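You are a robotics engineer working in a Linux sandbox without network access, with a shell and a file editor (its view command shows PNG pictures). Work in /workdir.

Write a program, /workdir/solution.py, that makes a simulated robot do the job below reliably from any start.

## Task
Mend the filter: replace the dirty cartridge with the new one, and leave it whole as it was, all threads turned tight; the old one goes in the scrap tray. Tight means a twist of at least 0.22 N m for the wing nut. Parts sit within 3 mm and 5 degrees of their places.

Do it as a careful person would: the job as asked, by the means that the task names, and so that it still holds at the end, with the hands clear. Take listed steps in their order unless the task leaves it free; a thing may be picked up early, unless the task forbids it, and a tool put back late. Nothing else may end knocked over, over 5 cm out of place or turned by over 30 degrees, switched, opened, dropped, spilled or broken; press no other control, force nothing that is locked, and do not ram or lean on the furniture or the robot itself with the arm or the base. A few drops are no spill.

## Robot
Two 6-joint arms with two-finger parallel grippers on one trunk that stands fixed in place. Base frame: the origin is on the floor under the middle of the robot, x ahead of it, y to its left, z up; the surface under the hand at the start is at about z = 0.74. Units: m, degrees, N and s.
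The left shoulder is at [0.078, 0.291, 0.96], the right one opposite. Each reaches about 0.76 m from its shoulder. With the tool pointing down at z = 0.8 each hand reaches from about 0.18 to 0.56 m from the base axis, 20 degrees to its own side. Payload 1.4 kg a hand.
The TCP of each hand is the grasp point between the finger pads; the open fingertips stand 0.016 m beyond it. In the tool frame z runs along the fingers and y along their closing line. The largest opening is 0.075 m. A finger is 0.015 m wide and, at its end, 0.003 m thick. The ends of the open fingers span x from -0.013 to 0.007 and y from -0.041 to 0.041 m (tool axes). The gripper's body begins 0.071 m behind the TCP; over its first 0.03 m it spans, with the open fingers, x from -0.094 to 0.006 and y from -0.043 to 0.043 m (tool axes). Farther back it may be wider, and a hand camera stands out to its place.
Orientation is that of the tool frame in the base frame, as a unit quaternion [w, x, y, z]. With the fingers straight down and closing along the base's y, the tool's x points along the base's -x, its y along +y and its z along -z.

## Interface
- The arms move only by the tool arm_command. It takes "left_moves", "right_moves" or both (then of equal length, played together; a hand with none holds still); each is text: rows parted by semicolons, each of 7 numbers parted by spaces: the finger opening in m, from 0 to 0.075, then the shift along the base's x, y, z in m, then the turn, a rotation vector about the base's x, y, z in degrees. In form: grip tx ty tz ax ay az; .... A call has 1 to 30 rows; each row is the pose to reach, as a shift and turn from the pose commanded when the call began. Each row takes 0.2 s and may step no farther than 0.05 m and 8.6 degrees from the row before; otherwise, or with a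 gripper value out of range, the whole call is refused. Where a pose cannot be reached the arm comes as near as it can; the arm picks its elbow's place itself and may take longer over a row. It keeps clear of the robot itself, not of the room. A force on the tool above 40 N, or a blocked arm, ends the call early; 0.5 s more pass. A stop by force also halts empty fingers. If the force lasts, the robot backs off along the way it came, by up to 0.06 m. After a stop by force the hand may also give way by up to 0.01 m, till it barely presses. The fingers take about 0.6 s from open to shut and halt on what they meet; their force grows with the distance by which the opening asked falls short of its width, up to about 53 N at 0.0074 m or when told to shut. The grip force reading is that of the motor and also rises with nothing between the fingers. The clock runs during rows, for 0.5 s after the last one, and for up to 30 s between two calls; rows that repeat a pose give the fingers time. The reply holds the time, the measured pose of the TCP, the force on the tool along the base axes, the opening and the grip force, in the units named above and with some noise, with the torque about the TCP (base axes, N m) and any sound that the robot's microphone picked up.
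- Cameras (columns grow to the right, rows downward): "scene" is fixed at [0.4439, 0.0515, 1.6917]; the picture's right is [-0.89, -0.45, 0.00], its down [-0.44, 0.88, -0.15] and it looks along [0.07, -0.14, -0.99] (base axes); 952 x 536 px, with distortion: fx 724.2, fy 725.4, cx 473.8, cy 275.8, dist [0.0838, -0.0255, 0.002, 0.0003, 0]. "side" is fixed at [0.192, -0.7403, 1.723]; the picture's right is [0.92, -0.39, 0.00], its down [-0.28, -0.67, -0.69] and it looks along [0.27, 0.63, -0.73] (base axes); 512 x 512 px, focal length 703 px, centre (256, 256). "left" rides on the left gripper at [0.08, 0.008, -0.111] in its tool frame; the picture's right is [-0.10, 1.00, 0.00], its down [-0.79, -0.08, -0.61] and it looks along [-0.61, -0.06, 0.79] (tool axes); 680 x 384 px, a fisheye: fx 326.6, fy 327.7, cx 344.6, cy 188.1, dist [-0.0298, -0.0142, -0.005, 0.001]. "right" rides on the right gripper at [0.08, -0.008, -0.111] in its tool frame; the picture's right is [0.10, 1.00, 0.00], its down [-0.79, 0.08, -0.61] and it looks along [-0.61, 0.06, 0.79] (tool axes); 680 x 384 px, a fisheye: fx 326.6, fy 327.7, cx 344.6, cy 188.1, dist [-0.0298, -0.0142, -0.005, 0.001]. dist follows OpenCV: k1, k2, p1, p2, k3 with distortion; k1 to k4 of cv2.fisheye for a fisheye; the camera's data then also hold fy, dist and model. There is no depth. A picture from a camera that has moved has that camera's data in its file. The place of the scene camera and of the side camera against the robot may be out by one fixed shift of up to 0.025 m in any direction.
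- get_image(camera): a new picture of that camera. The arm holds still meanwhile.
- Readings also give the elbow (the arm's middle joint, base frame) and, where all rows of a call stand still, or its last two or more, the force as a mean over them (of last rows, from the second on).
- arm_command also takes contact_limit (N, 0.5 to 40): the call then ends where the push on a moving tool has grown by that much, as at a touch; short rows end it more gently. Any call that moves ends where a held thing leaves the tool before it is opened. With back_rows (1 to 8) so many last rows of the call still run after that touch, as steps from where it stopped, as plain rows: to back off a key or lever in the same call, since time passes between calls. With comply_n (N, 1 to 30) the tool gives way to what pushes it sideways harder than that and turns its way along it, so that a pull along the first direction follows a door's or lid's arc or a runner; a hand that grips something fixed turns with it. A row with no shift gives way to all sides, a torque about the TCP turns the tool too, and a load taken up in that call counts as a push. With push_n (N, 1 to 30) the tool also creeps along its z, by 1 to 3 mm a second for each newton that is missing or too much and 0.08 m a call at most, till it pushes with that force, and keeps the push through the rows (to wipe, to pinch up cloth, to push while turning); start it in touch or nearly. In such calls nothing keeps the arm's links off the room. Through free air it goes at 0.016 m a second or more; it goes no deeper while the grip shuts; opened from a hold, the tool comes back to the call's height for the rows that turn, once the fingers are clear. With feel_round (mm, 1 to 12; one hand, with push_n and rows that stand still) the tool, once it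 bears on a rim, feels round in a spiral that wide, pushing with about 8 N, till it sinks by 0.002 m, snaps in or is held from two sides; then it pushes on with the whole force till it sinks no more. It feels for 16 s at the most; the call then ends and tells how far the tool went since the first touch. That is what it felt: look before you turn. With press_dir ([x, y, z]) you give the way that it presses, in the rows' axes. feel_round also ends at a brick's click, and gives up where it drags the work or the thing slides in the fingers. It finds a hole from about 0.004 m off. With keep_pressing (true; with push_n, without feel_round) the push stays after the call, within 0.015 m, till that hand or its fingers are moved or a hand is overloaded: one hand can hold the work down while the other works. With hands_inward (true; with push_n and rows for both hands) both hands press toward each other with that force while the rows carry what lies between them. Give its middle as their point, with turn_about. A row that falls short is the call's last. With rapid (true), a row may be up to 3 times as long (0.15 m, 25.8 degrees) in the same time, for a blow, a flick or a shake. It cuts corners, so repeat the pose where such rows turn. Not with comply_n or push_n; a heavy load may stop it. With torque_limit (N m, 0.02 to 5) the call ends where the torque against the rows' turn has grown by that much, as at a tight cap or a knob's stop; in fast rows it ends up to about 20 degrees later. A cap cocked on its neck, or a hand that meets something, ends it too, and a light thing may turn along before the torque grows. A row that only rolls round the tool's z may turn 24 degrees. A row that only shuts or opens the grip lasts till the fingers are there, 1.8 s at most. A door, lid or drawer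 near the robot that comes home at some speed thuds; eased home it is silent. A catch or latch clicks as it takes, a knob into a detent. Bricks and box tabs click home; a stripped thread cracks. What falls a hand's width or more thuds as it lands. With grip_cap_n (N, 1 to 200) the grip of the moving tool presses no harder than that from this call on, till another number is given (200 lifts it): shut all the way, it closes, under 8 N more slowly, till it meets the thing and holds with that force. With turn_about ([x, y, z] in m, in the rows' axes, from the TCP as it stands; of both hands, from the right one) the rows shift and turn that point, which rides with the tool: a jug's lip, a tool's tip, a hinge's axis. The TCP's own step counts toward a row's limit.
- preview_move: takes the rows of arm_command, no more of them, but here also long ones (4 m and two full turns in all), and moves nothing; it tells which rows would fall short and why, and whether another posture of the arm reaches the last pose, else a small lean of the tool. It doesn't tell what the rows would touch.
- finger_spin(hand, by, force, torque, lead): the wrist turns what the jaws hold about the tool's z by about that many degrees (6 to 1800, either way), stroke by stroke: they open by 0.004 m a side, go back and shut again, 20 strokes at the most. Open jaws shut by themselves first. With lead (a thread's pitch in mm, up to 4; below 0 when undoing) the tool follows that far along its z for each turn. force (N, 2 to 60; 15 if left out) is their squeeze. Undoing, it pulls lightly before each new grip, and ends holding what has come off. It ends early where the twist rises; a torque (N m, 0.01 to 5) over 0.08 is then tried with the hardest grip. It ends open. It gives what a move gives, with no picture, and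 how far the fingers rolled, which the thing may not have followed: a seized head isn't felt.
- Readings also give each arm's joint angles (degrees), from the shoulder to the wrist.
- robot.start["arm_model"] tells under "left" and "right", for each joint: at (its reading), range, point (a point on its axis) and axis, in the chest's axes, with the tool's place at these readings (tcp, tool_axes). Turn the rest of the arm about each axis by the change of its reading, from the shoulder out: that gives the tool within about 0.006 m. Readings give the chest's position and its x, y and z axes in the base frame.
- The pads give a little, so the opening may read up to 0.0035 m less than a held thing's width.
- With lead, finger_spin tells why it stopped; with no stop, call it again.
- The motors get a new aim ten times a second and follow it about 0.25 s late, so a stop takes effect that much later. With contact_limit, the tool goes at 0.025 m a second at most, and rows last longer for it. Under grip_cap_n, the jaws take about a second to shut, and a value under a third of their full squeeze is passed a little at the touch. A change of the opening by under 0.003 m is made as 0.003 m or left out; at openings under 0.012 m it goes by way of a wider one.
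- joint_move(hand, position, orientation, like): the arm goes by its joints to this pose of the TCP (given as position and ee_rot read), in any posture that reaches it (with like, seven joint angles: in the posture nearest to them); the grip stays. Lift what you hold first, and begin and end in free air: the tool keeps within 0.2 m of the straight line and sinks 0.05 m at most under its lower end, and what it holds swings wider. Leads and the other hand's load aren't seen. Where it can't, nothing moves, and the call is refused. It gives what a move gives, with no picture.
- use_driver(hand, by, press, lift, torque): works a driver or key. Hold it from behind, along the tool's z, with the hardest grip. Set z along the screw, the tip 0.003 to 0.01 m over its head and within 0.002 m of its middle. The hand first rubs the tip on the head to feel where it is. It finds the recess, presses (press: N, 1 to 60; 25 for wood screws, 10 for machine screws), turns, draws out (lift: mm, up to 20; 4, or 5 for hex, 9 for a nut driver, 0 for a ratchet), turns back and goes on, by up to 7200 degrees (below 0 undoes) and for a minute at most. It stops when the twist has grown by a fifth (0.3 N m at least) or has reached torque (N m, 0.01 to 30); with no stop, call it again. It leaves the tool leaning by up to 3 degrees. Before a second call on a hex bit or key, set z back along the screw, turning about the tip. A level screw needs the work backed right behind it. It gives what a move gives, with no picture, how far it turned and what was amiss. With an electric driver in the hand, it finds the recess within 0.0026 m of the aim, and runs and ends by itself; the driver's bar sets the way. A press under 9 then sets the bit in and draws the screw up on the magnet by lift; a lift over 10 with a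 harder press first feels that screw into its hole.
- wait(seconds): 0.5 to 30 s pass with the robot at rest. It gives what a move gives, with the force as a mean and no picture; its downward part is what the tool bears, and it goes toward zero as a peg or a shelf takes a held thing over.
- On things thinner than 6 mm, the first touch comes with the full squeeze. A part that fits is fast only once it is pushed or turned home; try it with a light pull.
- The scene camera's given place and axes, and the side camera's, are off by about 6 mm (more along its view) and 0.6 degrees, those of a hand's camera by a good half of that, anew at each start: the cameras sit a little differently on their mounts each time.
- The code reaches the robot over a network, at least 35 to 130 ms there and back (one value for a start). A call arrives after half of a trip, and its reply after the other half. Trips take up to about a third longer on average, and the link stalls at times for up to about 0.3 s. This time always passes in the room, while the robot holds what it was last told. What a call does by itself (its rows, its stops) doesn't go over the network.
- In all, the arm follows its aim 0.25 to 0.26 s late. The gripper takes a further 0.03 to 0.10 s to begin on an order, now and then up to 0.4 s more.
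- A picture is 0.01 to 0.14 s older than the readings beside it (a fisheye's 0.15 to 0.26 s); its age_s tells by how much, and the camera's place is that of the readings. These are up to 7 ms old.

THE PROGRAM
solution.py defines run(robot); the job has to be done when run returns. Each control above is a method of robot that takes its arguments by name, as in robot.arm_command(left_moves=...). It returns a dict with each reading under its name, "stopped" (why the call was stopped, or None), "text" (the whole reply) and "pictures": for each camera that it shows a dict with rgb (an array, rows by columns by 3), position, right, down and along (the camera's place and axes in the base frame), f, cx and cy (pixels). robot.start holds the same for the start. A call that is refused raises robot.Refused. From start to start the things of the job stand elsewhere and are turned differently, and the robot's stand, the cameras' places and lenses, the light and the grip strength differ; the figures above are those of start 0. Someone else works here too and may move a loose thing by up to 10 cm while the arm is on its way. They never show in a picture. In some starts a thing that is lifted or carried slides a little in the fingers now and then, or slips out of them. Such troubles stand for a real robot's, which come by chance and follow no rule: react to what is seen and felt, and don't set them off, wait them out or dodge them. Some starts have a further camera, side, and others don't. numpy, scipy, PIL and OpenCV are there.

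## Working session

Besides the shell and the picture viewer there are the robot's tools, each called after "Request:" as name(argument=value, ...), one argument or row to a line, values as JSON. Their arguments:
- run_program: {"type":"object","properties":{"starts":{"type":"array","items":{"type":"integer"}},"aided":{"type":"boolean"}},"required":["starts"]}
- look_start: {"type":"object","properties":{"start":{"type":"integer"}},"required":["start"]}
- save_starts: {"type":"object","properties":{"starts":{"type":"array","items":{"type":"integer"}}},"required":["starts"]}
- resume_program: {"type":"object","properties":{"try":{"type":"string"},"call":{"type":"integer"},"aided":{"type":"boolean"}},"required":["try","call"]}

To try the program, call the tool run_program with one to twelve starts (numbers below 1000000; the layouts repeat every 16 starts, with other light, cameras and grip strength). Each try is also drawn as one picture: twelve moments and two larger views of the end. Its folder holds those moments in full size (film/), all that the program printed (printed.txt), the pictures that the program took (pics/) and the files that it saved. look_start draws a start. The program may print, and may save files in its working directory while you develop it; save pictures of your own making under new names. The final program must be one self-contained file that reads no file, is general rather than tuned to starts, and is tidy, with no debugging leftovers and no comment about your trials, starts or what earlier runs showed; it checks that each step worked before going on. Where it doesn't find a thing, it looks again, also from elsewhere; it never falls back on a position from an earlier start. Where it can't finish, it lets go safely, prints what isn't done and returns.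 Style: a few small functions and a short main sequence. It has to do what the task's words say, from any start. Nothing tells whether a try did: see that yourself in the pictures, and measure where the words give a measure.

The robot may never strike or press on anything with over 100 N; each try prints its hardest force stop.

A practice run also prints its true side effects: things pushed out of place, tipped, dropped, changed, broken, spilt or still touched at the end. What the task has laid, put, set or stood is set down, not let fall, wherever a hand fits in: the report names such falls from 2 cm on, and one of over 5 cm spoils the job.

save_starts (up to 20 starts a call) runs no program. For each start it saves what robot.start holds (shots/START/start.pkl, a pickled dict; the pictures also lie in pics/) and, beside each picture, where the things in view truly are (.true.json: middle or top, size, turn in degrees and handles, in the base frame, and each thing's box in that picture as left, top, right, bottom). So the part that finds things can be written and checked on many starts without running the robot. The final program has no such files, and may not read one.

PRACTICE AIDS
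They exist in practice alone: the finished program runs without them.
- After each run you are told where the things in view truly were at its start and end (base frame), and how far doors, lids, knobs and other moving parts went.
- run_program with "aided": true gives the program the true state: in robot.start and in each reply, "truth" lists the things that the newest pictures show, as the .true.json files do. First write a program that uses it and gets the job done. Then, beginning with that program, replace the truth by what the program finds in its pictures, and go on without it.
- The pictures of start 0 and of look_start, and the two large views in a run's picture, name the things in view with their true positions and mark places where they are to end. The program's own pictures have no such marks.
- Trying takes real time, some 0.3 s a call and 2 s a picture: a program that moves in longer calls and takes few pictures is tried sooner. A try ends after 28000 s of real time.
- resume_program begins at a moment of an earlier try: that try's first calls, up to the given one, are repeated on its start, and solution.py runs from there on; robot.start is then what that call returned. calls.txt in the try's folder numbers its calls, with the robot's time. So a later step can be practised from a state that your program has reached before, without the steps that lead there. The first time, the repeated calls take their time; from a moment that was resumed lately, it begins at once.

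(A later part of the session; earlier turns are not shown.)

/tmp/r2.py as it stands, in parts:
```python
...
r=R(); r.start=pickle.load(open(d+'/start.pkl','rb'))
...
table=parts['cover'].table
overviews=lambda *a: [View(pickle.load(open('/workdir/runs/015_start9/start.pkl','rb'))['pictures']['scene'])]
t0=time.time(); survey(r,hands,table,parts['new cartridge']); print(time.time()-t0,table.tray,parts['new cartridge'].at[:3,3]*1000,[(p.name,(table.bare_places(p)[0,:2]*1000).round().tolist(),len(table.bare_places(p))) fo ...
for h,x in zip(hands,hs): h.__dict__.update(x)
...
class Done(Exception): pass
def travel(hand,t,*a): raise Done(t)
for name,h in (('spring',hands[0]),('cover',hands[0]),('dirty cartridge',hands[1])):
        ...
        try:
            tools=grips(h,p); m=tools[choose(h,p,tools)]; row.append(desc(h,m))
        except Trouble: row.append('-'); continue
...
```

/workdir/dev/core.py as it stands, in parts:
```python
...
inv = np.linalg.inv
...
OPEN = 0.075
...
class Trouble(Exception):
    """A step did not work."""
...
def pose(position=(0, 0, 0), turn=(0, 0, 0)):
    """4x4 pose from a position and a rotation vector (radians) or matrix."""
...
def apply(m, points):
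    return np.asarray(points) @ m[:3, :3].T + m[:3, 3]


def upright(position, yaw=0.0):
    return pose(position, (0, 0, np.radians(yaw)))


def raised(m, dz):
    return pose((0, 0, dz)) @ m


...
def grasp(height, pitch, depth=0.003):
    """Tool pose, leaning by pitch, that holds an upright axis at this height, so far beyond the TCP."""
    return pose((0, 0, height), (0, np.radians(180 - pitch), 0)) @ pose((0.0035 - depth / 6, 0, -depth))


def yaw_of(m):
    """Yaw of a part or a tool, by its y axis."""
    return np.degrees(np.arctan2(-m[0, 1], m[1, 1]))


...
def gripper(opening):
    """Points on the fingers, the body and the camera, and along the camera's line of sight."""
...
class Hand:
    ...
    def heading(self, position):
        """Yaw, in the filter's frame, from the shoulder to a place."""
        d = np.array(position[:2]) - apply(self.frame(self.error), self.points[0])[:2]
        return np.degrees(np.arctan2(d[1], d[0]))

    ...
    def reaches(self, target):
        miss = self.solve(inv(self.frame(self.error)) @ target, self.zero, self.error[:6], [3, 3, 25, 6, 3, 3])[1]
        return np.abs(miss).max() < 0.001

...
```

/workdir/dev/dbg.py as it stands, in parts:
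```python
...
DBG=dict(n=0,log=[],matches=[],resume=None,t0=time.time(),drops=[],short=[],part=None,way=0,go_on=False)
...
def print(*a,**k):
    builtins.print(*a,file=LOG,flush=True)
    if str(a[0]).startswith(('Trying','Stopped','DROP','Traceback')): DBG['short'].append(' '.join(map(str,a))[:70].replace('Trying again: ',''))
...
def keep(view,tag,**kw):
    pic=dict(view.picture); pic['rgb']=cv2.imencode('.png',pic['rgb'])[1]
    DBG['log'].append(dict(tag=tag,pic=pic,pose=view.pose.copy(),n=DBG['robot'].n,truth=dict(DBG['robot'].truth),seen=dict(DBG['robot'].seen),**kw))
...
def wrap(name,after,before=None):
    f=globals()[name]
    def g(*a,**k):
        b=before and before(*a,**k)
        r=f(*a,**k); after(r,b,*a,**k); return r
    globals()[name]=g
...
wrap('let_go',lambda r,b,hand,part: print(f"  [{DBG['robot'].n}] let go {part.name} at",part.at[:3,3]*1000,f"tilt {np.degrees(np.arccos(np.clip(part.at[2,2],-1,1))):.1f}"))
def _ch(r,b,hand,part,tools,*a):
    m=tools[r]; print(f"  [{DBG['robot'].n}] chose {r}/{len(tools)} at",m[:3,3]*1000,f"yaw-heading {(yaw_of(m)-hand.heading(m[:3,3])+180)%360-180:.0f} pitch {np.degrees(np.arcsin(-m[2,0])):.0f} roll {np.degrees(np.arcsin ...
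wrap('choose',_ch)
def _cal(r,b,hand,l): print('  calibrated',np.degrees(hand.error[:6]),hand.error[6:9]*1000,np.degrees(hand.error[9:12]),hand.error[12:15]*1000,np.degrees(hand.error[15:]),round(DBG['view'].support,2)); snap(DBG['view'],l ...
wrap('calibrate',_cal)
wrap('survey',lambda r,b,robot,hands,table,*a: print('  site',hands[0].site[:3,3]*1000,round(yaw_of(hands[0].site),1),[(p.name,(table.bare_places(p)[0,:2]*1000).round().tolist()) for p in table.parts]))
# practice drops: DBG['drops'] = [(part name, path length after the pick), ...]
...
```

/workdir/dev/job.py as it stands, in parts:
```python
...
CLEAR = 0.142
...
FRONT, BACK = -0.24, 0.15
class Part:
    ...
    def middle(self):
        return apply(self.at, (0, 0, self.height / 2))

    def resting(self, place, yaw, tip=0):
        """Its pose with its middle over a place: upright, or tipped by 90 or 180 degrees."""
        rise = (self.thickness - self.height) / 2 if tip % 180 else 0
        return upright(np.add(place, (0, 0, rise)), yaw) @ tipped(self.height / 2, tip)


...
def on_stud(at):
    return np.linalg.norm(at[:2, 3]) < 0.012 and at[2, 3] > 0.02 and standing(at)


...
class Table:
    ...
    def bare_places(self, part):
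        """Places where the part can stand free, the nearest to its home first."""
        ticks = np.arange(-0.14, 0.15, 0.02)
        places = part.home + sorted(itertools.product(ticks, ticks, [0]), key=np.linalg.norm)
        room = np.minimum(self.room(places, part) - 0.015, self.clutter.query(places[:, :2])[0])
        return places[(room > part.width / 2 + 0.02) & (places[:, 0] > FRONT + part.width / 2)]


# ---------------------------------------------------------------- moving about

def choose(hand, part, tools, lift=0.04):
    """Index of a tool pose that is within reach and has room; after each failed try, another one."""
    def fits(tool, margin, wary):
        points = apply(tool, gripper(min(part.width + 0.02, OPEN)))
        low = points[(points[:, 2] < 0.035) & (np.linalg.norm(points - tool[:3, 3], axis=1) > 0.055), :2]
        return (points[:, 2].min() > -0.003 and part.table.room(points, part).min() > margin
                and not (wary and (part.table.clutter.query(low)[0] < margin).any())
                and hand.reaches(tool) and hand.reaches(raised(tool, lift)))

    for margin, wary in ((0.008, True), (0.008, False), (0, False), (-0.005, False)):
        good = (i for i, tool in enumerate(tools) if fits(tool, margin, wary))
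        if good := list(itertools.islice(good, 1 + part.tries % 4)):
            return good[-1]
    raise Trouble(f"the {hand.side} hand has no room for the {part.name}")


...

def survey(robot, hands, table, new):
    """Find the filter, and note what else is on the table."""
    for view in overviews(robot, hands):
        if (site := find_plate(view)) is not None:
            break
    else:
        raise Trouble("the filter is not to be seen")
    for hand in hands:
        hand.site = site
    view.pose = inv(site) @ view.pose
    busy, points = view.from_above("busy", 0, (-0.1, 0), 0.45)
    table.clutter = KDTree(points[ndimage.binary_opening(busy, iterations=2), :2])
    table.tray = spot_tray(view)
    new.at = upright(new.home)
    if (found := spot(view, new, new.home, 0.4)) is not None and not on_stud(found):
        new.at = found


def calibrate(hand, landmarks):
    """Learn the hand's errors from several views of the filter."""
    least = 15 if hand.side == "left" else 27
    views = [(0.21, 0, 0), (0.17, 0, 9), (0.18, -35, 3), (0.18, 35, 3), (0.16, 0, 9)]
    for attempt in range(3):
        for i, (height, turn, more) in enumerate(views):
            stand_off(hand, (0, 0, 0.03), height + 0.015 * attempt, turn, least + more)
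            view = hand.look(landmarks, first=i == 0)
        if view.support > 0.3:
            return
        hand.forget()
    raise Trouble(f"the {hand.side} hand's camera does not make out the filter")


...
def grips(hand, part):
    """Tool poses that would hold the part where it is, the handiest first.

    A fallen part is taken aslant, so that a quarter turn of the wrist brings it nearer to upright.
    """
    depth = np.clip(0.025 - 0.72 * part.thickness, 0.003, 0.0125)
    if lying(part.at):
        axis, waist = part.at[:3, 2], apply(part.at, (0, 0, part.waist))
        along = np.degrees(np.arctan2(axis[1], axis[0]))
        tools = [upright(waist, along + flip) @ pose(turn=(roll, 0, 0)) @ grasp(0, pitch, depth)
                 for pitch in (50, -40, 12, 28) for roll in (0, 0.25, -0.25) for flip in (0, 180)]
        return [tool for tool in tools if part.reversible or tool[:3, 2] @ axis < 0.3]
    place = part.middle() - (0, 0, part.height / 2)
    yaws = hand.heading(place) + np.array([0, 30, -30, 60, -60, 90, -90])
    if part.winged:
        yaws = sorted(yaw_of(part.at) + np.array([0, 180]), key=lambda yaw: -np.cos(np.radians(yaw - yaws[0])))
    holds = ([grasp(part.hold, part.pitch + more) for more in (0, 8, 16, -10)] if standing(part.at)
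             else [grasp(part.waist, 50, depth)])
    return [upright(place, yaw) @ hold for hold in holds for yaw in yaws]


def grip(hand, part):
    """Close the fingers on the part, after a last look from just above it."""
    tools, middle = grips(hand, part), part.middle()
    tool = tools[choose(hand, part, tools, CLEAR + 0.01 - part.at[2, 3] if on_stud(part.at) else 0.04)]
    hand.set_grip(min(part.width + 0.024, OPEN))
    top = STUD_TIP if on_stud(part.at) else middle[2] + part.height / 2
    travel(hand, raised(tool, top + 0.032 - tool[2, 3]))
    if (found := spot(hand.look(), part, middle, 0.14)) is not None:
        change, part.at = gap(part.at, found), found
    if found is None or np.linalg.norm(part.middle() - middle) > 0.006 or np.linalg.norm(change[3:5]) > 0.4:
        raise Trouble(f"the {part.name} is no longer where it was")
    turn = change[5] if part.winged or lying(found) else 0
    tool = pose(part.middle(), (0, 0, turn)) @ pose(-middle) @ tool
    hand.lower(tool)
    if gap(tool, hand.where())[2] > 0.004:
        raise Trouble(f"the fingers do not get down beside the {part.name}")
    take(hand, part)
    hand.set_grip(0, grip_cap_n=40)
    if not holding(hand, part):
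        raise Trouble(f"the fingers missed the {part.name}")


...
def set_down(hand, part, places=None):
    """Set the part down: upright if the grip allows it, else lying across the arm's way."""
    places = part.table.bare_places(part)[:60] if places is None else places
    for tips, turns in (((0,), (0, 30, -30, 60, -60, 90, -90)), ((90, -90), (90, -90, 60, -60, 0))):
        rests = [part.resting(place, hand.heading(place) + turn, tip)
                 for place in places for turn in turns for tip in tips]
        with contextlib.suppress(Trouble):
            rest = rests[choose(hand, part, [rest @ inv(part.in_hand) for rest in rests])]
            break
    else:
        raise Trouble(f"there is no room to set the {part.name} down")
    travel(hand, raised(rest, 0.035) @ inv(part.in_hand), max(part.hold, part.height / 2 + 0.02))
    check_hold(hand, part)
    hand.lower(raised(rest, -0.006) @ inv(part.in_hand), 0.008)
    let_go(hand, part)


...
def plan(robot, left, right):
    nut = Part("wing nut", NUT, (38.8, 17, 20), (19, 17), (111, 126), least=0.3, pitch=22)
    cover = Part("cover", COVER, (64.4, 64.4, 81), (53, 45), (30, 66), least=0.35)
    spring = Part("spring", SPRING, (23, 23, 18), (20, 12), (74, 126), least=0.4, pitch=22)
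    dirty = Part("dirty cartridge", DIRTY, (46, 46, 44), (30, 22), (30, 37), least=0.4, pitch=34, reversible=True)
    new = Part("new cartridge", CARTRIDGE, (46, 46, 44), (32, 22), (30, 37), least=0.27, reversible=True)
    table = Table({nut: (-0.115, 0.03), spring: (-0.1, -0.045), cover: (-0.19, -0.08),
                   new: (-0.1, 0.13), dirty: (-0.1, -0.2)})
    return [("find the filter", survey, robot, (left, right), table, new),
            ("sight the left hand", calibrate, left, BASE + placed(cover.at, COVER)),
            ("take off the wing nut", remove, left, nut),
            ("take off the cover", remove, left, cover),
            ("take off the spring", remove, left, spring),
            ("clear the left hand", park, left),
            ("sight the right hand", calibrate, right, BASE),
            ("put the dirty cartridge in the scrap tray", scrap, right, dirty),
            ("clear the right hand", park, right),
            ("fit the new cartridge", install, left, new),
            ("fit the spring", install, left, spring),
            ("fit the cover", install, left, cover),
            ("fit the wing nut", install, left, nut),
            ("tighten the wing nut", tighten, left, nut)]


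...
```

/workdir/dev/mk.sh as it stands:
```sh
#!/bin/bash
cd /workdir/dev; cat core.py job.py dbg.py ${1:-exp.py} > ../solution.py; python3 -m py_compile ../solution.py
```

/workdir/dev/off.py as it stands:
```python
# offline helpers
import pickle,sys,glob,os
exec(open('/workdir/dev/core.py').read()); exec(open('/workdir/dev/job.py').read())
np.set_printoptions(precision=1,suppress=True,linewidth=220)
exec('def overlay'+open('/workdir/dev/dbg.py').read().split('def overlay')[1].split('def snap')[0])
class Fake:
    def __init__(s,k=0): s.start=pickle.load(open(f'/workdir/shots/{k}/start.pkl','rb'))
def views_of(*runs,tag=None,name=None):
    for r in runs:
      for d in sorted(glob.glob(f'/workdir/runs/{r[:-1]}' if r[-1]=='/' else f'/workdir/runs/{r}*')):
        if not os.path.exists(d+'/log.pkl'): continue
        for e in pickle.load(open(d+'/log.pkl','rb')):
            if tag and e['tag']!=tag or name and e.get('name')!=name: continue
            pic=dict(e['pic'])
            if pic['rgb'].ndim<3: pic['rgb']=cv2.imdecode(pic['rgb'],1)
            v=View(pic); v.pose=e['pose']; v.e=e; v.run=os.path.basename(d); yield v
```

```bash
cd /workdir/dev; python3 - <<'E'
s=open('job.py').read()
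def rep(a,b):
    global s
    assert s.count(a)==1,(s.count(a),a)
    s=s.replace(a,b)
def cut(a,b,new):
    global s
    i=s.index(a); j=s.index(b,i); s=s[:i]+new+s[j:]
cut("        ticks = np.arange(-0.14","\n\n# ---------------------------------------------------------------- moving",'''        grid = itertools.product(np.arange(FRONT + part.width / 2, BACK, 0.025), np.arange(-0.35, 0.35, 0.025), [0])
        places = np.array([part.home] + sorted(grid, key=lambda place: np.linalg.norm(place - part.home)))
        room = np.minimum(self.room(places, part) - 0.015, self.clutter.query(places[:, :2])[0])
        return places[room > part.width / 2 + 0.02]
''')
cut("def choose(","def travel(",'''def choose(hand, part, groups, hold=np.eye(4), lift=0.04):
    """A pose from the first group that has one with room for the hand, holding it so, and within its reach.

    Earlier and roomier poses come first; after each failed try it is another one.
    """
    shape = apply(hold, gripper(min(part.width + 0.02, OPEN)))

    def cramped(at):
        points = apply(at, shape)
        low = points[(points[:, 2] < 0.035) & (np.linalg.norm(points - (at @ hold)[:3, 3], axis=1) > 0.055), :2]
        room = part.table.room(points, part).min() if points[:, 2].min() > -0.003 else -1
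        cluttered = room < 0.008 or (part.table.clutter.query(low)[0] < 0.008).any()
        return sum([cluttered, room < 0.008, room < 0, room < -0.005])

    for poses in groups:
        ranked = sorted((cramped(at), i) for i, at in enumerate(poses))
        good = (poses[i] for rank, i in ranked
                if rank < 4 and hand.reaches(poses[i] @ hold) and hand.reaches(raised(poses[i] @ hold, lift)))
        if good := list(itertools.islice(good, 1 + part.tries % 4)):
            return good[-1]
    raise Trouble(f"the {hand.side} hand has no room for the {part.name}")


''')
rep("def survey(robot, hands, table, new):","def survey(robot, hands, table):")
cut("    new.at = upright(new.home)","\n\ndef calibrate","")
rep("(left, right), table, new),","(left, right), table),")
rep('''new: (-0.1, 0.13), dirty: (-0.1, -0.2)})
''','''new: (0, 0.18), dirty: (-0.1, -0.2)})
    new.at = upright(new.home)
''')
rep('''    """Tool poses that would hold the part where it is, the handiest first.''','''    """Groups of tool poses that would hold the part where it is, the handiest first.''')
cut("        tools = [upright(waist","    place = part.middle() - (0, 0",'''        groups = [[upright(waist, along + flip) @ pose(turn=(roll, 0, 0)) @ grasp(0, pitch, depth)
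                   for roll in (0, 0.25, -0.25) for pitch in pitches for flip in (0, 180)]
                  for pitches in ((50, -40), (12, 28, 44))]
        return [[tool for tool in groups[0] if part.reversible or tool[:3, 2] @ axis < 0],
                groups[1]][::-1 if part.tries % 2 == 0 and part.tries else 1]
''')
rep("    return [upright(place, yaw) @ hold for hold in holds for yaw in yaws]","    return [[upright(place, yaw) @ hold for yaw in yaws for hold in holds]]")
rep('''    tools, middle = grips(hand, part), part.middle()
    tool = tools[choose(hand, part, tools, CLEAR + 0.01 - part.at[2, 3] if on_stud(part.at) else 0.04)]
''','''    lift, middle = CLEAR + 0.01 - part.at[2, 3] if on_stud(part.at) else 0.04, part.middle()
    tool = choose(hand, part, grips(hand, part), lift=lift)
''')
cut("    places = part.table.bare_places(part)[:60]","    travel(hand, raised(rest, 0.035)",'''    places = part.table.bare_places(part) if places is None else places
    groups = [[part.resting(place, hand.heading(place) + turn, tip) for place in places for turn in turns for tip in tips]
              for tips, turns in (([0], (0, 40, -40, 90, -90)), ((90, -90), (0, 180, 70, -70)))]
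    rest = choose(hand, part, groups, inv(part.in_hand))
''')
open('job.py','w').write(s)
s=open('dbg.py').read()
cut("def _ch(","wrap('choose'",'''def _ch(r,b,hand,part,groups,hold=np.eye(4),**k):
    m=r@hold; print(f"  [{DBG['robot'].n}] chose",[(g,i) for g,ps in enumerate(groups) for i,p in enumerate(ps) if p is r],"at",m[:3,3]*1000,f"yaw-heading {(yaw_of(m)-hand.heading(m[:3,3])+180)%360-180:.0f} pitch {np.degrees(np.arcsin(-m[2,0])):.0f} roll {np.degrees(np.arcsin(m[2,1])):.0f} room {part.table.room(apply(m,gripper(min(part.width+0.02,OPEN))),part).min()*1000:.0f}")
''')
rep("lambda r,b,robot,hands,table,*a: print(","lambda r,b,robot,hands,table,*a: keep(DBG['view'],'overview') or print(")
open('dbg.py','w').write(s)
s=open('/tmp/r2.py').read()
rep("table,parts['new cartridge']);","table); table.clutter=KDTree([q for q in table.clutter.data if q[0]>-0.07 or q[1]>0.08]);")
rep("tools=grips(h,p); m=tools[choose(h,p,tools)]","m=choose(h,p,grips(h,p))")
open('/tmp/r2.py','w').write(s)
E
./mk.sh; python3 /tmp/r2.py
```

```text
0.34667205810546875 [ 0.1 -0.2  0. ] [  0. 180.   0.] [('wing nut', [-115.0, 30.0], 136), ('spring', [-100.0, -45.0], 184), ('cover', [-190.0, -80.0], 105), ('new cartridge', [-17.0, 175.0], 144), ('dirty cartridge', [-100.0, -200.0], 130)]
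spring (-0.1, -0.04) y39p12r0>L-11,-4 y-96p12r0>L-9,-5 y129p-39r-14>U-10,-4 y-6p50r0>U-20,3 - y-96p12r0>L-11,-4 y-51p12r0>L-11,-4 y-6p12r0>L-11,-4 0.2
spring (-0.22, -0.15) y60p44r0>L-11,-4 y105p28r0>L-11,-4 - y15p50r0>U-20,3 y61p50r0>U-20,3 y-74p-39r14>U-10,-4 - y15p12r0>L-11,-4 0.2
spring (0.1, 0.0) - - y114p-39r-14>U-10,-4 y-21p50r0>U-20,3 - - - y-21p44r0>L-11,-4 0.1
spring (0.0, -0.12) y39p28r0>L-11,-4 - - y-6p50r0>U-20,3 y40p50r0>U-20,3 - - y-6p28r0>L-11,-4 0.2
spring (0, 0.13) y15p12r0>L-11,-4 y60p28r0>L-11,-4 y104p-40r0>U-10,-4 y-31p12r0>L-9,-5 y15p50r0>U-20,3 y-120p-39r14>U-10,-5 y-75p12r0>L-11,-4 y-30p12r0>L-11,-4 0.2
cover (-0.1, -0.04) y39p12r0>L-22,-5 y84p12r0>L-22,-5 y-51p50r0>U-19,-8 y-6p48r14>U-19,-8 y40p50r0>U-19,-8 y85p50r0>U-19,-8 y-51p12r0>L-22,-5 y-6p12r0>L-22,-5 0.1
cover (-0.22, -0.15) y60p12r0>L-22,-5 y104p-40r0>U-19,-8 y-31p50r0>U-19,-8 y15p50r0>U-19,-8 y61p50r0>U-19,-8 y-75p-39r14>U-19,-8 y-30p12r0>L-22,-5 y15p12r0>L-22,-5 0.2
cover (0.1, 0.0) y24p44r0>L-22,-5 y69p42r-14>L-22,-5 y-67p48r14>U-19,-8 y-21p50r0>U-19,-8 y25p27r-14>U-21,-5 y70p48r-14>U-19,-8 y-66p27r14>L-22,-5 y-21p44r0>L-22,-5 0.2
cover (0.0, -0.12) y39p44r0>L-22,-5 y-97p12r14>L-16,-11 y-51p27r14>U-21,-5 y-6p50r0>U-19,-8 y40p50r0>U-19,-8 y-96p12r14>L-22,-5 y-51p27r14>L-22,-5 y-6p28r0>L-22,-5 0.2
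cover (0, 0.13) y15p12r0>L-22,-5 y60p12r0>L-22,-5 y104p-39r-14>U-19,-8 y-31p48r14>U-19,-8 y15p50r0>U-19,-8 y-120p-40r0>U-19,-8 y-75p-39r14>U-19,-8 y-30p12r0>L-22,-5 0.2
dirty cartridge (-0.1, -0.04) y-45p12r-14>L7,-22 y1p12r14>L7,-22 y46p50r0>U5,-23 y91p50r0>U5,-23 y-45p12r-14>L7,-22 y1p12r14>L7,-22 y46p50r0>U5,-23 y91p50r0>U5,-23 0.0
dirty cartridge (-0.22, -0.15) y-46p48r-14>U5,-23 y-0p27r14>L7,-22 y45p48r14>U5,-23 y-90p-40r0>U5,-23 y-46p48r-14>U5,-23 y-0p27r14>L7,-22 y45p48r14>U5,-23 y-90p-40r0>U5,-23 0.0
dirty cartridge (0.1, 0.0) - y11p50r0>U5,-23 y56p48r-14>U5,-23 - - y11p50r0>U5,-23 y56p48r-14>U5,-23 - 0.0
dirty cartridge (0.0, -0.12) y-29p50r0>U5,-23 y16p50r0>U5,-23 y62p50r0>U5,-23 y-74p-39r14>U5,-23 y-29p50r0>U5,-23 y16p50r0>U5,-23 y62p50r0>U5,-23 y-74p-39r14>U5,-23 0.0
dirty cartridge (0, 0.13) y-49p48r14>U5,-23 y-4p48r-14>U5,-23 - - y-49p48r14>U5,-23 y-4p48r-14>U5,-23 - - 0.1
```

```bash
cd /workdir/dev; python3 - <<'E'
s=open('job.py').read()
def rep(a,b):
    global s
    assert s.count(a)==1,(s.count(a),a)
    s=s.replace(a,b)
def cut(a,b,new):
    global s
    i=s.index(a); j=s.index(b,i); s=s[:i]+new+s[j:]
cut("    groups = [[part.resting(place, hand","    rest = choose(",'''    groups = [[part.resting(place, hand.heading(place) + turn + (180 if tip > 0 else 0), tip)
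               for place in places for turn in (0, 45, -45, 90, -90) for tip in tips] for tips in ([0], [-90, 90])]
''')
rep("else lying across the arm's way.","else lying with its top no longer turned away.")
open('job.py','w').write(s)
E
./mk.sh; python3 /tmp/r2.py | cut -c1-200 | head -11
```

```text
0.3770730495452881 [ 0.1 -0.2  0. ] [  0. 180.   0.] [('wing nut', [-115.0, 30.0], 136), ('spring', [-100.0, -45.0], 184), ('cover', [-190.0, -80.0], 105), ('new cartridge', [-17.0, 175.0], 144), ('di
spring (-0.1, -0.04) y39p12r0>L-11,-8 y-96p12r0>L-9,-5 y129p-39r-14>U-10,-4 y-6p50r0>U-20,3 - y-96p12r0>L-11,-8 y-51p12r0>L-11,-8 y-6p12r0>L-11,-8 0.3
spring (-0.22, -0.15) y60p44r0>L-18,4 y105p28r0>L-11,-13 - y15p50r0>U-20,3 y61p50r0>U-20,3 y-74p-39r14>U-10,-4 - y15p12r0>L-11,-8 0.2
spring (0.1, 0.0) - - y114p-39r-14>U-10,-4 y-21p50r0>U-20,3 - - - y-21p44r0>L-18,4 0.1
spring (0.0, -0.12) y39p28r0>L-11,-13 - - y-6p50r0>U-20,3 y40p50r0>U-20,3 - - y-6p28r0>L-11,-13 0.2
spring (0, 0.13) y15p12r0>L-11,-8 y60p28r0>L-11,-13 y104p-40r0>U-10,-4 y-31p12r0>L-9,-5 y15p50r0>U-20,3 y-120p-39r14>U-10,-5 y-75p12r0>L-11,-8 y-30p12r0>L-11,-8 0.3
cover (-0.1, -0.04) y39p12r0>L-16,-5 y84p12r0>L-16,-5 y-51p50r0>U-19,-8 y-6p48r14>U-19,-8 y40p50r0>U-19,-8 y85p50r0>U-19,-8 y-51p12r0>L-16,-5 y-6p12r0>L-16,-5 0.2
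cover (-0.22, -0.15) y60p12r0>L-16,-5 y104p-40r0>U-19,-8 y-31p50r0>U-19,-8 y15p50r0>U-19,-8 y61p50r0>U-19,-8 y-75p-39r14>U-19,-8 y-30p12r0>L-16,-5 y15p12r0>L-16,-5 0.2
cover (0.1, 0.0) y24p44r0>L-22,-11 y69p42r-14>L-22,-11 y-67p48r14>U-19,-8 y-21p50r0>U-19,-8 y25p27r-14>U-21,-5 y70p48r-14>U-19,-8 y-66p27r14>L-16,-5 y-21p44r0>L-22,-11 0.2
cover (0.0, -0.12) y39p44r0>L-22,-11 y-97p12r14>L-16,-11 y-51p27r14>U-21,-5 y-6p50r0>U-19,-8 y40p50r0>U-19,-8 y-96p12r14>L-16,-5 y-51p27r14>L-16,-5 y-6p28r0>L-16,-5 0.2
cover (0, 0.13) y15p12r0>L-16,-5 y60p12r0>L-16,-5 y104p-39r-14>U-19,-8 y-31p48r14>U-19,-8 y15p50r0>U-19,-8 y-120p-40r0>U-19,-8 y-75p-39r14>U-19,-8 y-30p12r0>L-16,-5 0.2
```

Request:
run_program(
  starts=[16,17,18,19,20,21,22,23,24,25,26,27],
  aided=true,
)

```text
start 16: the program ran to its end; ended at 1130 s after 861 calls; force stops 0; side effects: none; picture: runs/016_start16/film.png
truly, at the start (base frame, m): new cartridge middle [0.562, 0.168, 0.762], turned -121.0 degrees; finned filter cover middle [0.5, 0.05, 0.81], turned -90.0 degrees; wing nut middle [0.5, 0.05, 0.861], turned -90.0 degrees; scrap top [0.55, -0.18, 0.744], turned -90.0 degrees; front sprocket middle [0.28, 0.17, 0.748], turned -78.0 degrees; smallest silver gear middle [0.34, 0.29, 0.749], turned -94.0 degrees; scrap tray middle [0.55, -0.18, 0.756], turned -90.0 degrees
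truly, at the end (base frame, m): new cartridge middle [0.5, 0.05, 0.792], turned 19.0 degrees; filter spring middle [0.475, -0.099, 0.752], turned -178.0 degrees; finned filter cover middle [0.304, -0.018, 0.78], turned 74.0 degrees; wing nut middle [0.386, 0.08, 0.75], turned -80.0 degrees; dirty cartridge middle [0.557, -0.175, 0.768], turned 59.0 degrees; scrap top [0.55, -0.18, 0.744], turned -90.0 degrees; smallest silver gear middle [0.34, 0.29, 0.749], turned -94.0 degrees; front sprocket middle [0.28, 0.17, 0.748], turned -78.0 degrees; scrap tray middle [0.55, -0.18, 0.756], turned -90.0 degrees
19 notes; last: ['Stopped: the spring did not get to its place. Not done: fit the spring'] END 861 t 610

start 17: the program ran to its end; ended at 1312 s after 905 calls; force stops 0; side effects: of spring on the floor; of old was dropped, not set down; of cover was dropped, not set down; of new was dropped, not set down; picture: runs/016_start17/film.png
truly, at the start (base frame, m): new cartridge middle [0.54, 0.221, 0.762], turned -79.0 degrees; finned filter cover middle [0.5, 0.05, 0.81], turned -90.0 degrees; wing nut middle [0.5, 0.05, 0.861], turned -90.0 degrees; scrap top [0.55, -0.18, 0.744], turned -90.0 degrees; front sprocket middle [0.28, 0.17, 0.748], turned -78.0 degrees; smallest silver gear middle [0.34, 0.29, 0.749], turned -94.0 degrees; scrap tray middle [0.55, -0.18, 0.756], turned -90.0 degrees
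truly, at the end (base frame, m): new cartridge middle [0.5, 0.05, 0.792], turned -100.0 degrees; finned filter cover middle [0.212, 0.138, 0.773], turned 19.0 degrees; wing nut middle [0.382, 0.072, 0.75], turned 157.0 degrees; dirty cartridge middle [0.554, -0.181, 0.766], turned 124.0 degrees; scrap top [0.551, -0.181, 0.744], turned -90.0 degrees; smallest silver gear middle [0.34, 0.29, 0.749], turned -94.0 degrees; front sprocket middle [0.28, 0.17, 0.748], turned -78.0 degrees; scrap tray middle [0.551, -0.181, 0.756], turned -90.0 degrees
25 notes; last: ['Stopped: the spring did not get to its place. Not done: fit the spring'] END 905 t 701

start 18: the program ran to its end; ended at 724 s after 484 calls; force stops 0; side effects: none; picture: runs/016_start18/film.png
truly, at the start (base frame, m): new cartridge middle [0.437, 0.225, 0.762], turned -118.0 degrees; finned filter cover middle [0.5, 0.05, 0.81], turned -90.0 degrees; wing nut middle [0.5, 0.05, 0.861], turned -90.0 degrees; scrap top [0.55, -0.18, 0.744], turned -90.0 degrees; front sprocket middle [0.28, 0.17, 0.748], turned -78.0 degrees; smallest silver gear middle [0.34, 0.29, 0.749], turned -94.0 degrees; scrap tray middle [0.55, -0.18, 0.756], turned -90.0 degrees
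truly, at the end (base frame, m): new cartridge middle [0.437, 0.225, 0.762], turned -118.0 degrees; filter spring middle [0.5, 0.05, 0.823], turned -90.0 degrees; finned filter cover middle [0.194, -0.219, 0.773], turned -106.0 degrees; wing nut middle [0.31, 0.165, 0.749], turned -130.0 degrees; dirty cartridge middle [0.499, 0.05, 0.792], turned -90.0 degrees; scrap top [0.55, -0.18, 0.744], turned -90.0 degrees; scrap tray middle [0.55, -0.18, 0.756], turned -90.0 degrees; front sprocket middle [0.28, 0.17, 0.748], turned -78.0 degrees
33 notes; last: ['Stopped: row 1 steps farther than a row can; nothing moved. Not done: '] END 484 t 389

start 19: the program ran to its end; ended at 1220 s after 917 calls; force stops 0; side effects: of new was dropped, not set down; of cover was dropped, not set down; of old was dropped, not set down; picture: runs/016_start19/film.png
truly, at the start (base frame, m): new cartridge middle [0.408, 0.222, 0.762], turned -56.0 degrees; finned filter cover middle [0.5, 0.1, 0.81], turned -90.0 degrees; wing nut middle [0.5, 0.1, 0.861], turned -90.0 degrees; scrap top [0.55, -0.13, 0.744], turned -90.0 degrees; scrap tray middle [0.55, -0.13, 0.756], turned -90.0 degrees; front sprocket middle [0.28, 0.22, 0.748], turned -78.0 degrees; smallest silver gear middle [0.34, 0.34, 0.749], turned -94.0 degrees
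truly, at the end (base frame, m): new cartridge middle [0.5, 0.1, 0.792], turned 46.0 degrees; filter spring middle [0.422, 0.121, 0.752], turned 91.0 degrees; finned filter cover middle [0.28, 0.046, 0.78], turned -71.0 degrees; wing nut middle [0.388, 0.131, 0.75], turned -72.0 degrees; dirty cartridge middle [0.553, -0.132, 0.766], turned -66.0 degrees; scrap top [0.55, -0.13, 0.744], turned -90.0 degrees; smallest silver gear middle [0.34, 0.34, 0.749], turned -94.0 degrees; front sprocket middle [0.28, 0.22, 0.748], turned -78.0 degrees; scrap tray middle [0.55, -0.13, 0.756], turned -90.0 degrees
20 notes; last: ['Stopped: the spring did not get to its place. Not done: fit the spring'] END 917 t 643

start 20: the program ran to its end; ended at 1804 s after 1381 calls; force stops 0; side effects: of old was dropped, not set down; picture: runs/016_start20/film.png
truly, at the start (base frame, m): new cartridge middle [0.549, 0.234, 0.762], turned -82.0 degrees; finned filter cover middle [0.5, 0.05, 0.81], turned -90.0 degrees; wing nut middle [0.5, 0.05, 0.861], turned -90.0 degrees; scrap top [0.55, -0.18, 0.744], turned -90.0 degrees; scrap tray middle [0.55, -0.18, 0.756], turned -90.0 degrees; front sprocket middle [0.28, 0.17, 0.748], turned -78.0 degrees; smallest silver gear middle [0.34, 0.29, 0.749], turned -94.0 degrees
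truly, at the end (base frame, m): new cartridge middle [0.5, 0.05, 0.792], turned -109.0 degrees; filter spring middle [0.379, -0.103, 0.752], turned -52.0 degrees; finned filter cover middle [0.32, -0.026, 0.78], turned -91.0 degrees; wing nut middle [0.426, -0.015, 0.748], turned -169.0 degrees; dirty cartridge middle [0.455, -0.088, 0.763], turned 147.0 degrees; scrap top [0.541, -0.175, 0.744], turned -88.0 degrees; scrap tray middle [0.541, -0.175, 0.756], turned -88.0 degrees; front sprocket middle [0.28, 0.17, 0.748], turned -78.0 degrees; leaflet middle [0.757, -0.008, 0.873], turned -80.0 degrees; smallest silver gear middle [0.34, 0.29, 0.749], turned -94.0 degrees
43 notes; last: ['Stopped: the spring did not get to its place. Not done: fit the spring'] END 1381 t 921

start 21: the program ran to its end; ended at 1247 s after 941 calls; force stops 0; side effects: of new was dropped, not set down; of cover was dropped, not set down; of old was dropped, not set down; picture: runs/016_start21/film.png
truly, at the start (base frame, m): new cartridge middle [0.454, 0.205, 0.762], turned -119.0 degrees; finned filter cover middle [0.5, 0.05, 0.81], turned -90.0 degrees; wing nut middle [0.5, 0.05, 0.861], turned -90.0 degrees; scrap top [0.55, -0.18, 0.744], turned -90.0 degrees; front sprocket middle [0.28, 0.17, 0.748], turned -78.0 degrees; smallest silver gear middle [0.34, 0.29, 0.749], turned -94.0 degrees; scrap tray middle [0.55, -0.18, 0.756], turned -90.0 degrees
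truly, at the end (base frame, m): new cartridge middle [0.5, 0.05, 0.792], turned -144.0 degrees; filter spring middle [0.5, 0.05, 0.823], turned -55.0 degrees; finned filter cover middle [0.195, 0.106, 0.78], turned -98.0 degrees; wing nut middle [0.384, 0.081, 0.75], turned -36.0 degrees; dirty cartridge middle [0.552, -0.181, 0.766], turned -74.0 degrees; scrap top [0.55, -0.18, 0.744], turned -90.0 degrees; smallest silver gear middle [0.34, 0.29, 0.749], turned -94.0 degrees; front sprocket middle [0.28, 0.17, 0.748], turned -78.0 degrees; scrap tray middle [0.55, -0.18, 0.756], turned -90.0 degrees
32 notes; last: ['Stopped: the cover did not get to its place. Not done: fit the cover; '] END 941 t 649

start 22: the program ran to its end; ended at 594 s after 394 calls; force stops 0; side effects: none; picture: runs/016_start22/film.png
truly, at the start (base frame, m): new cartridge middle [0.488, 0.235, 0.762], turned -104.0 degrees; finned filter cover middle [0.5, 0.05, 0.81], turned -90.0 degrees; wing nut middle [0.5, 0.05, 0.861], turned -90.0 degrees; scrap top [0.55, -0.18, 0.744], turned -90.0 degrees; scrap tray middle [0.55, -0.18, 0.756], turned -90.0 degrees; front sprocket middle [0.28, 0.17, 0.748], turned -78.0 degrees; smallest silver gear middle [0.34, 0.29, 0.749], turned -94.0 degrees
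truly, at the end (base frame, m): new cartridge middle [0.488, 0.235, 0.762], turned -104.0 degrees; filter spring middle [0.5, 0.05, 0.823], turned -90.0 degrees; finned filter cover middle [0.198, 0.154, 0.772], turned -153.0 degrees; wing nut middle [0.386, 0.08, 0.75], turned -78.0 degrees; dirty cartridge middle [0.5, 0.05, 0.792], turned -90.0 degrees; scrap top [0.55, -0.18, 0.744], turned -90.0 degrees; front sprocket middle [0.28, 0.17, 0.748], turned -78.0 degrees; smallest silver gear middle [0.34, 0.29, 0.749], turned -94.0 degrees; scrap tray middle [0.55, -0.18, 0.756], turned -90.0 degrees
24 notes; last: ['Stopped: row 1 steps farther than a row can; nothing moved. Not done: '] END 394 t 316

start 23: the program ran to its end; ended at 1412 s after 1014 calls; force stops 0; side effects: of cover was dropped, not set down; of old was dropped, not set down; of new was dropped, not set down; picture: runs/016_start23/film.png
truly, at the start (base frame, m): new cartridge middle [0.532, 0.247, 0.762], turned -103.0 degrees; finned filter cover middle [0.5, 0.05, 0.81], turned -90.0 degrees; wing nut middle [0.5, 0.05, 0.861], turned -90.0 degrees; scrap top [0.55, -0.18, 0.744], turned -90.0 degrees; scrap tray middle [0.55, -0.18, 0.756], turned -90.0 degrees; front sprocket middle [0.28, 0.17, 0.748], turned -78.0 degrees; smallest silver gear middle [0.34, 0.29, 0.749], turned -94.0 degrees
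truly, at the end (base frame, m): new cartridge middle [0.5, 0.05, 0.792], turned -128.0 degrees; filter spring middle [0.5, 0.05, 0.823], turned 82.0 degrees; finned filter cover middle [0.203, 0.002, 0.773], turned -87.0 degrees; wing nut middle [0.387, 0.079, 0.75], turned -77.0 degrees; dirty cartridge middle [0.551, -0.175, 0.766], turned -156.0 degrees; scrap top [0.55, -0.18, 0.744], turned -90.0 degrees; smallest silver gear middle [0.34, 0.29, 0.749], turned -94.0 degrees; front sprocket middle [0.28, 0.17, 0.748], turned -78.0 degrees; scrap tray middle [0.55, -0.18, 0.756], turned -90.0 degrees
25 notes; last: ['Stopped: the cover did not get to its place. Not done: fit the cover; '] END 1014 t 720

start 24: the program ran to its end; ended at 1477 s after 1168 calls; force stops 0; side effects: of cover was dropped, not set down; of old was dropped, not set down; of new was dropped, not set down; picture: runs/016_start24/film.png
truly, at the start (base frame, m): new cartridge middle [0.53, 0.274, 0.762], turned -89.0 degrees; finned filter cover middle [0.5, 0.05, 0.81], turned -90.0 degrees; wing nut middle [0.5, 0.05, 0.861], turned -90.0 degrees; scrap top [0.55, -0.18, 0.744], turned -90.0 degrees; scrap tray middle [0.55, -0.18, 0.756], turned -90.0 degrees; front sprocket middle [0.28, 0.17, 0.748], turned -78.0 degrees; smallest silver gear middle [0.34, 0.29, 0.749], turned -94.0 degrees
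truly, at the end (base frame, m): new cartridge middle [0.5, 0.05, 0.792], turned 162.0 degrees; filter spring middle [0.5, 0.05, 0.823], turned 165.0 degrees; finned filter cover middle [0.216, 0.174, 0.773], turned -119.0 degrees; wing nut middle [0.387, 0.079, 0.75], turned -79.0 degrees; dirty cartridge middle [0.55, -0.181, 0.766], turned -15.0 degrees; scrap top [0.55, -0.18, 0.744], turned -90.0 degrees; front sprocket middle [0.28, 0.17, 0.748], turned -78.0 degrees; smallest silver gear middle [0.34, 0.29, 0.749], turned -94.0 degrees; scrap tray middle [0.55, -0.18, 0.756], turned -90.0 degrees
26 notes; last: ['Stopped: the cover did not get to its place. Not done: fit the cover; '] END 1168 t 757

start 25: the program ran to its end; ended at 1872 s after 1371 calls; force stops 0; side effects: of old was dropped, not set down; of new was dropped, not set down; of cover was dropped, not set down; picture: runs/016_start25/film.png
truly, at the start (base frame, m): new cartridge middle [0.554, 0.199, 0.762], turned -117.0 degrees; finned filter cover middle [0.5, 0.05, 0.81], turned -90.0 degrees; wing nut middle [0.5, 0.05, 0.861], turned -90.0 degrees; scrap top [0.55, -0.18, 0.744], turned -90.0 degrees; front sprocket middle [0.28, 0.17, 0.748], turned -78.0 degrees; smallest silver gear middle [0.34, 0.29, 0.749], turned -94.0 degrees; scrap tray middle [0.55, -0.18, 0.756], turned -90.0 degrees
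truly, at the end (base frame, m): new cartridge middle [0.5, 0.05, 0.792], turned -108.0 degrees; finned filter cover middle [0.5, 0.05, 0.81], turned 64.0 degrees; wing nut middle [0.219, 0.104, 0.748], turned -72.0 degrees; dirty cartridge middle [0.528, -0.073, 0.764], turned -180.0 degrees; scrap top [0.55, -0.18, 0.744], turned -90.0 degrees; smallest silver gear middle [0.34, 0.29, 0.749], turned -94.0 degrees; front sprocket middle [0.28, 0.17, 0.748], turned -78.0 degrees; scrap tray middle [0.55, -0.18, 0.756], turned -90.0 degrees
40 notes; last: ['Stopped: the wing nut did not get to its place. Not done: fit the wing'] END 1371 t 1023

start 26: the program ran to its end; ended at 1122 s after 789 calls; force stops 0; side effects: of old was dropped, not set down; of new was dropped, not set down; of cover was dropped, not set down; picture: runs/016_start26/film.png
truly, at the start (base frame, m): new cartridge middle [0.521, 0.294, 0.762], turned -125.0 degrees; finned filter cover middle [0.5, 0.05, 0.81], turned -90.0 degrees; wing nut middle [0.5, 0.05, 0.861], turned -90.0 degrees; scrap top [0.55, -0.18, 0.744], turned -90.0 degrees; front sprocket middle [0.28, 0.17, 0.748], turned -78.0 degrees; smallest silver gear middle [0.34, 0.29, 0.749], turned -94.0 degrees; scrap tray middle [0.55, -0.18, 0.756], turned -90.0 degrees
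truly, at the end (base frame, m): new cartridge middle [0.5, 0.05, 0.792], turned -153.0 degrees; filter spring middle [0.228, -0.004, 0.752], turned -12.0 degrees; finned filter cover middle [0.207, -0.041, 0.778], turned -78.0 degrees; wing nut middle [0.574, 0.053, 0.75], turned 58.0 degrees; dirty cartridge middle [0.551, -0.184, 0.766], turned -65.0 degrees; scrap top [0.55, -0.18, 0.744], turned -90.0 degrees; smallest silver gear middle [0.34, 0.29, 0.749], turned -94.0 degrees; front sprocket middle [0.28, 0.17, 0.748], turned -78.0 degrees; scrap tray middle [0.55, -0.18, 0.756], turned -90.0 degrees
28 notes; last: ['Stopped: the spring did not get to its place. Not done: fit the spring'] END 789 t 627

start 27: the program ran to its end; ended at 1199 s after 905 calls; force stops 0; side effects: of old was dropped, not set down; of new was dropped, not set down; of cover was dropped, not set down; picture: runs/016_start27/film.png
truly, at the start (base frame, m): new cartridge middle [0.564, 0.205, 0.762], turned -88.0 degrees; finned filter cover middle [0.5, 0.05, 0.81], turned -90.0 degrees; wing nut middle [0.5, 0.05, 0.861], turned -90.0 degrees; scrap top [0.55, -0.18, 0.744], turned -90.0 degrees; front sprocket middle [0.28, 0.17, 0.748], turned -78.0 degrees; smallest silver gear middle [0.34, 0.29, 0.749], turned -94.0 degrees; scrap tray middle [0.55, -0.18, 0.756], turned -90.0 degrees
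truly, at the end (base frame, m): new cartridge middle [0.5, 0.05, 0.792], turned -124.0 degrees; filter spring middle [0.453, 0.002, 0.755], turned -29.0 degrees; finned filter cover middle [0.271, -0.028, 0.78], turned -149.0 degrees; wing nut middle [0.388, 0.082, 0.75], turned -79.0 degrees; dirty cartridge middle [0.553, -0.181, 0.767], turned -32.0 degrees; scrap top [0.55, -0.18, 0.744], turned -90.0 degrees; smallest silver gear middle [0.34, 0.29, 0.749], turned -94.0 degrees; front sprocket middle [0.28, 0.17, 0.748], turned -78.0 degrees; scrap tray middle [0.55, -0.18, 0.756], turned -90.0 degrees
21 notes; last: ['Stopped: the spring did not get to its place. Not done: fit the spring'] END 905 t 624
```

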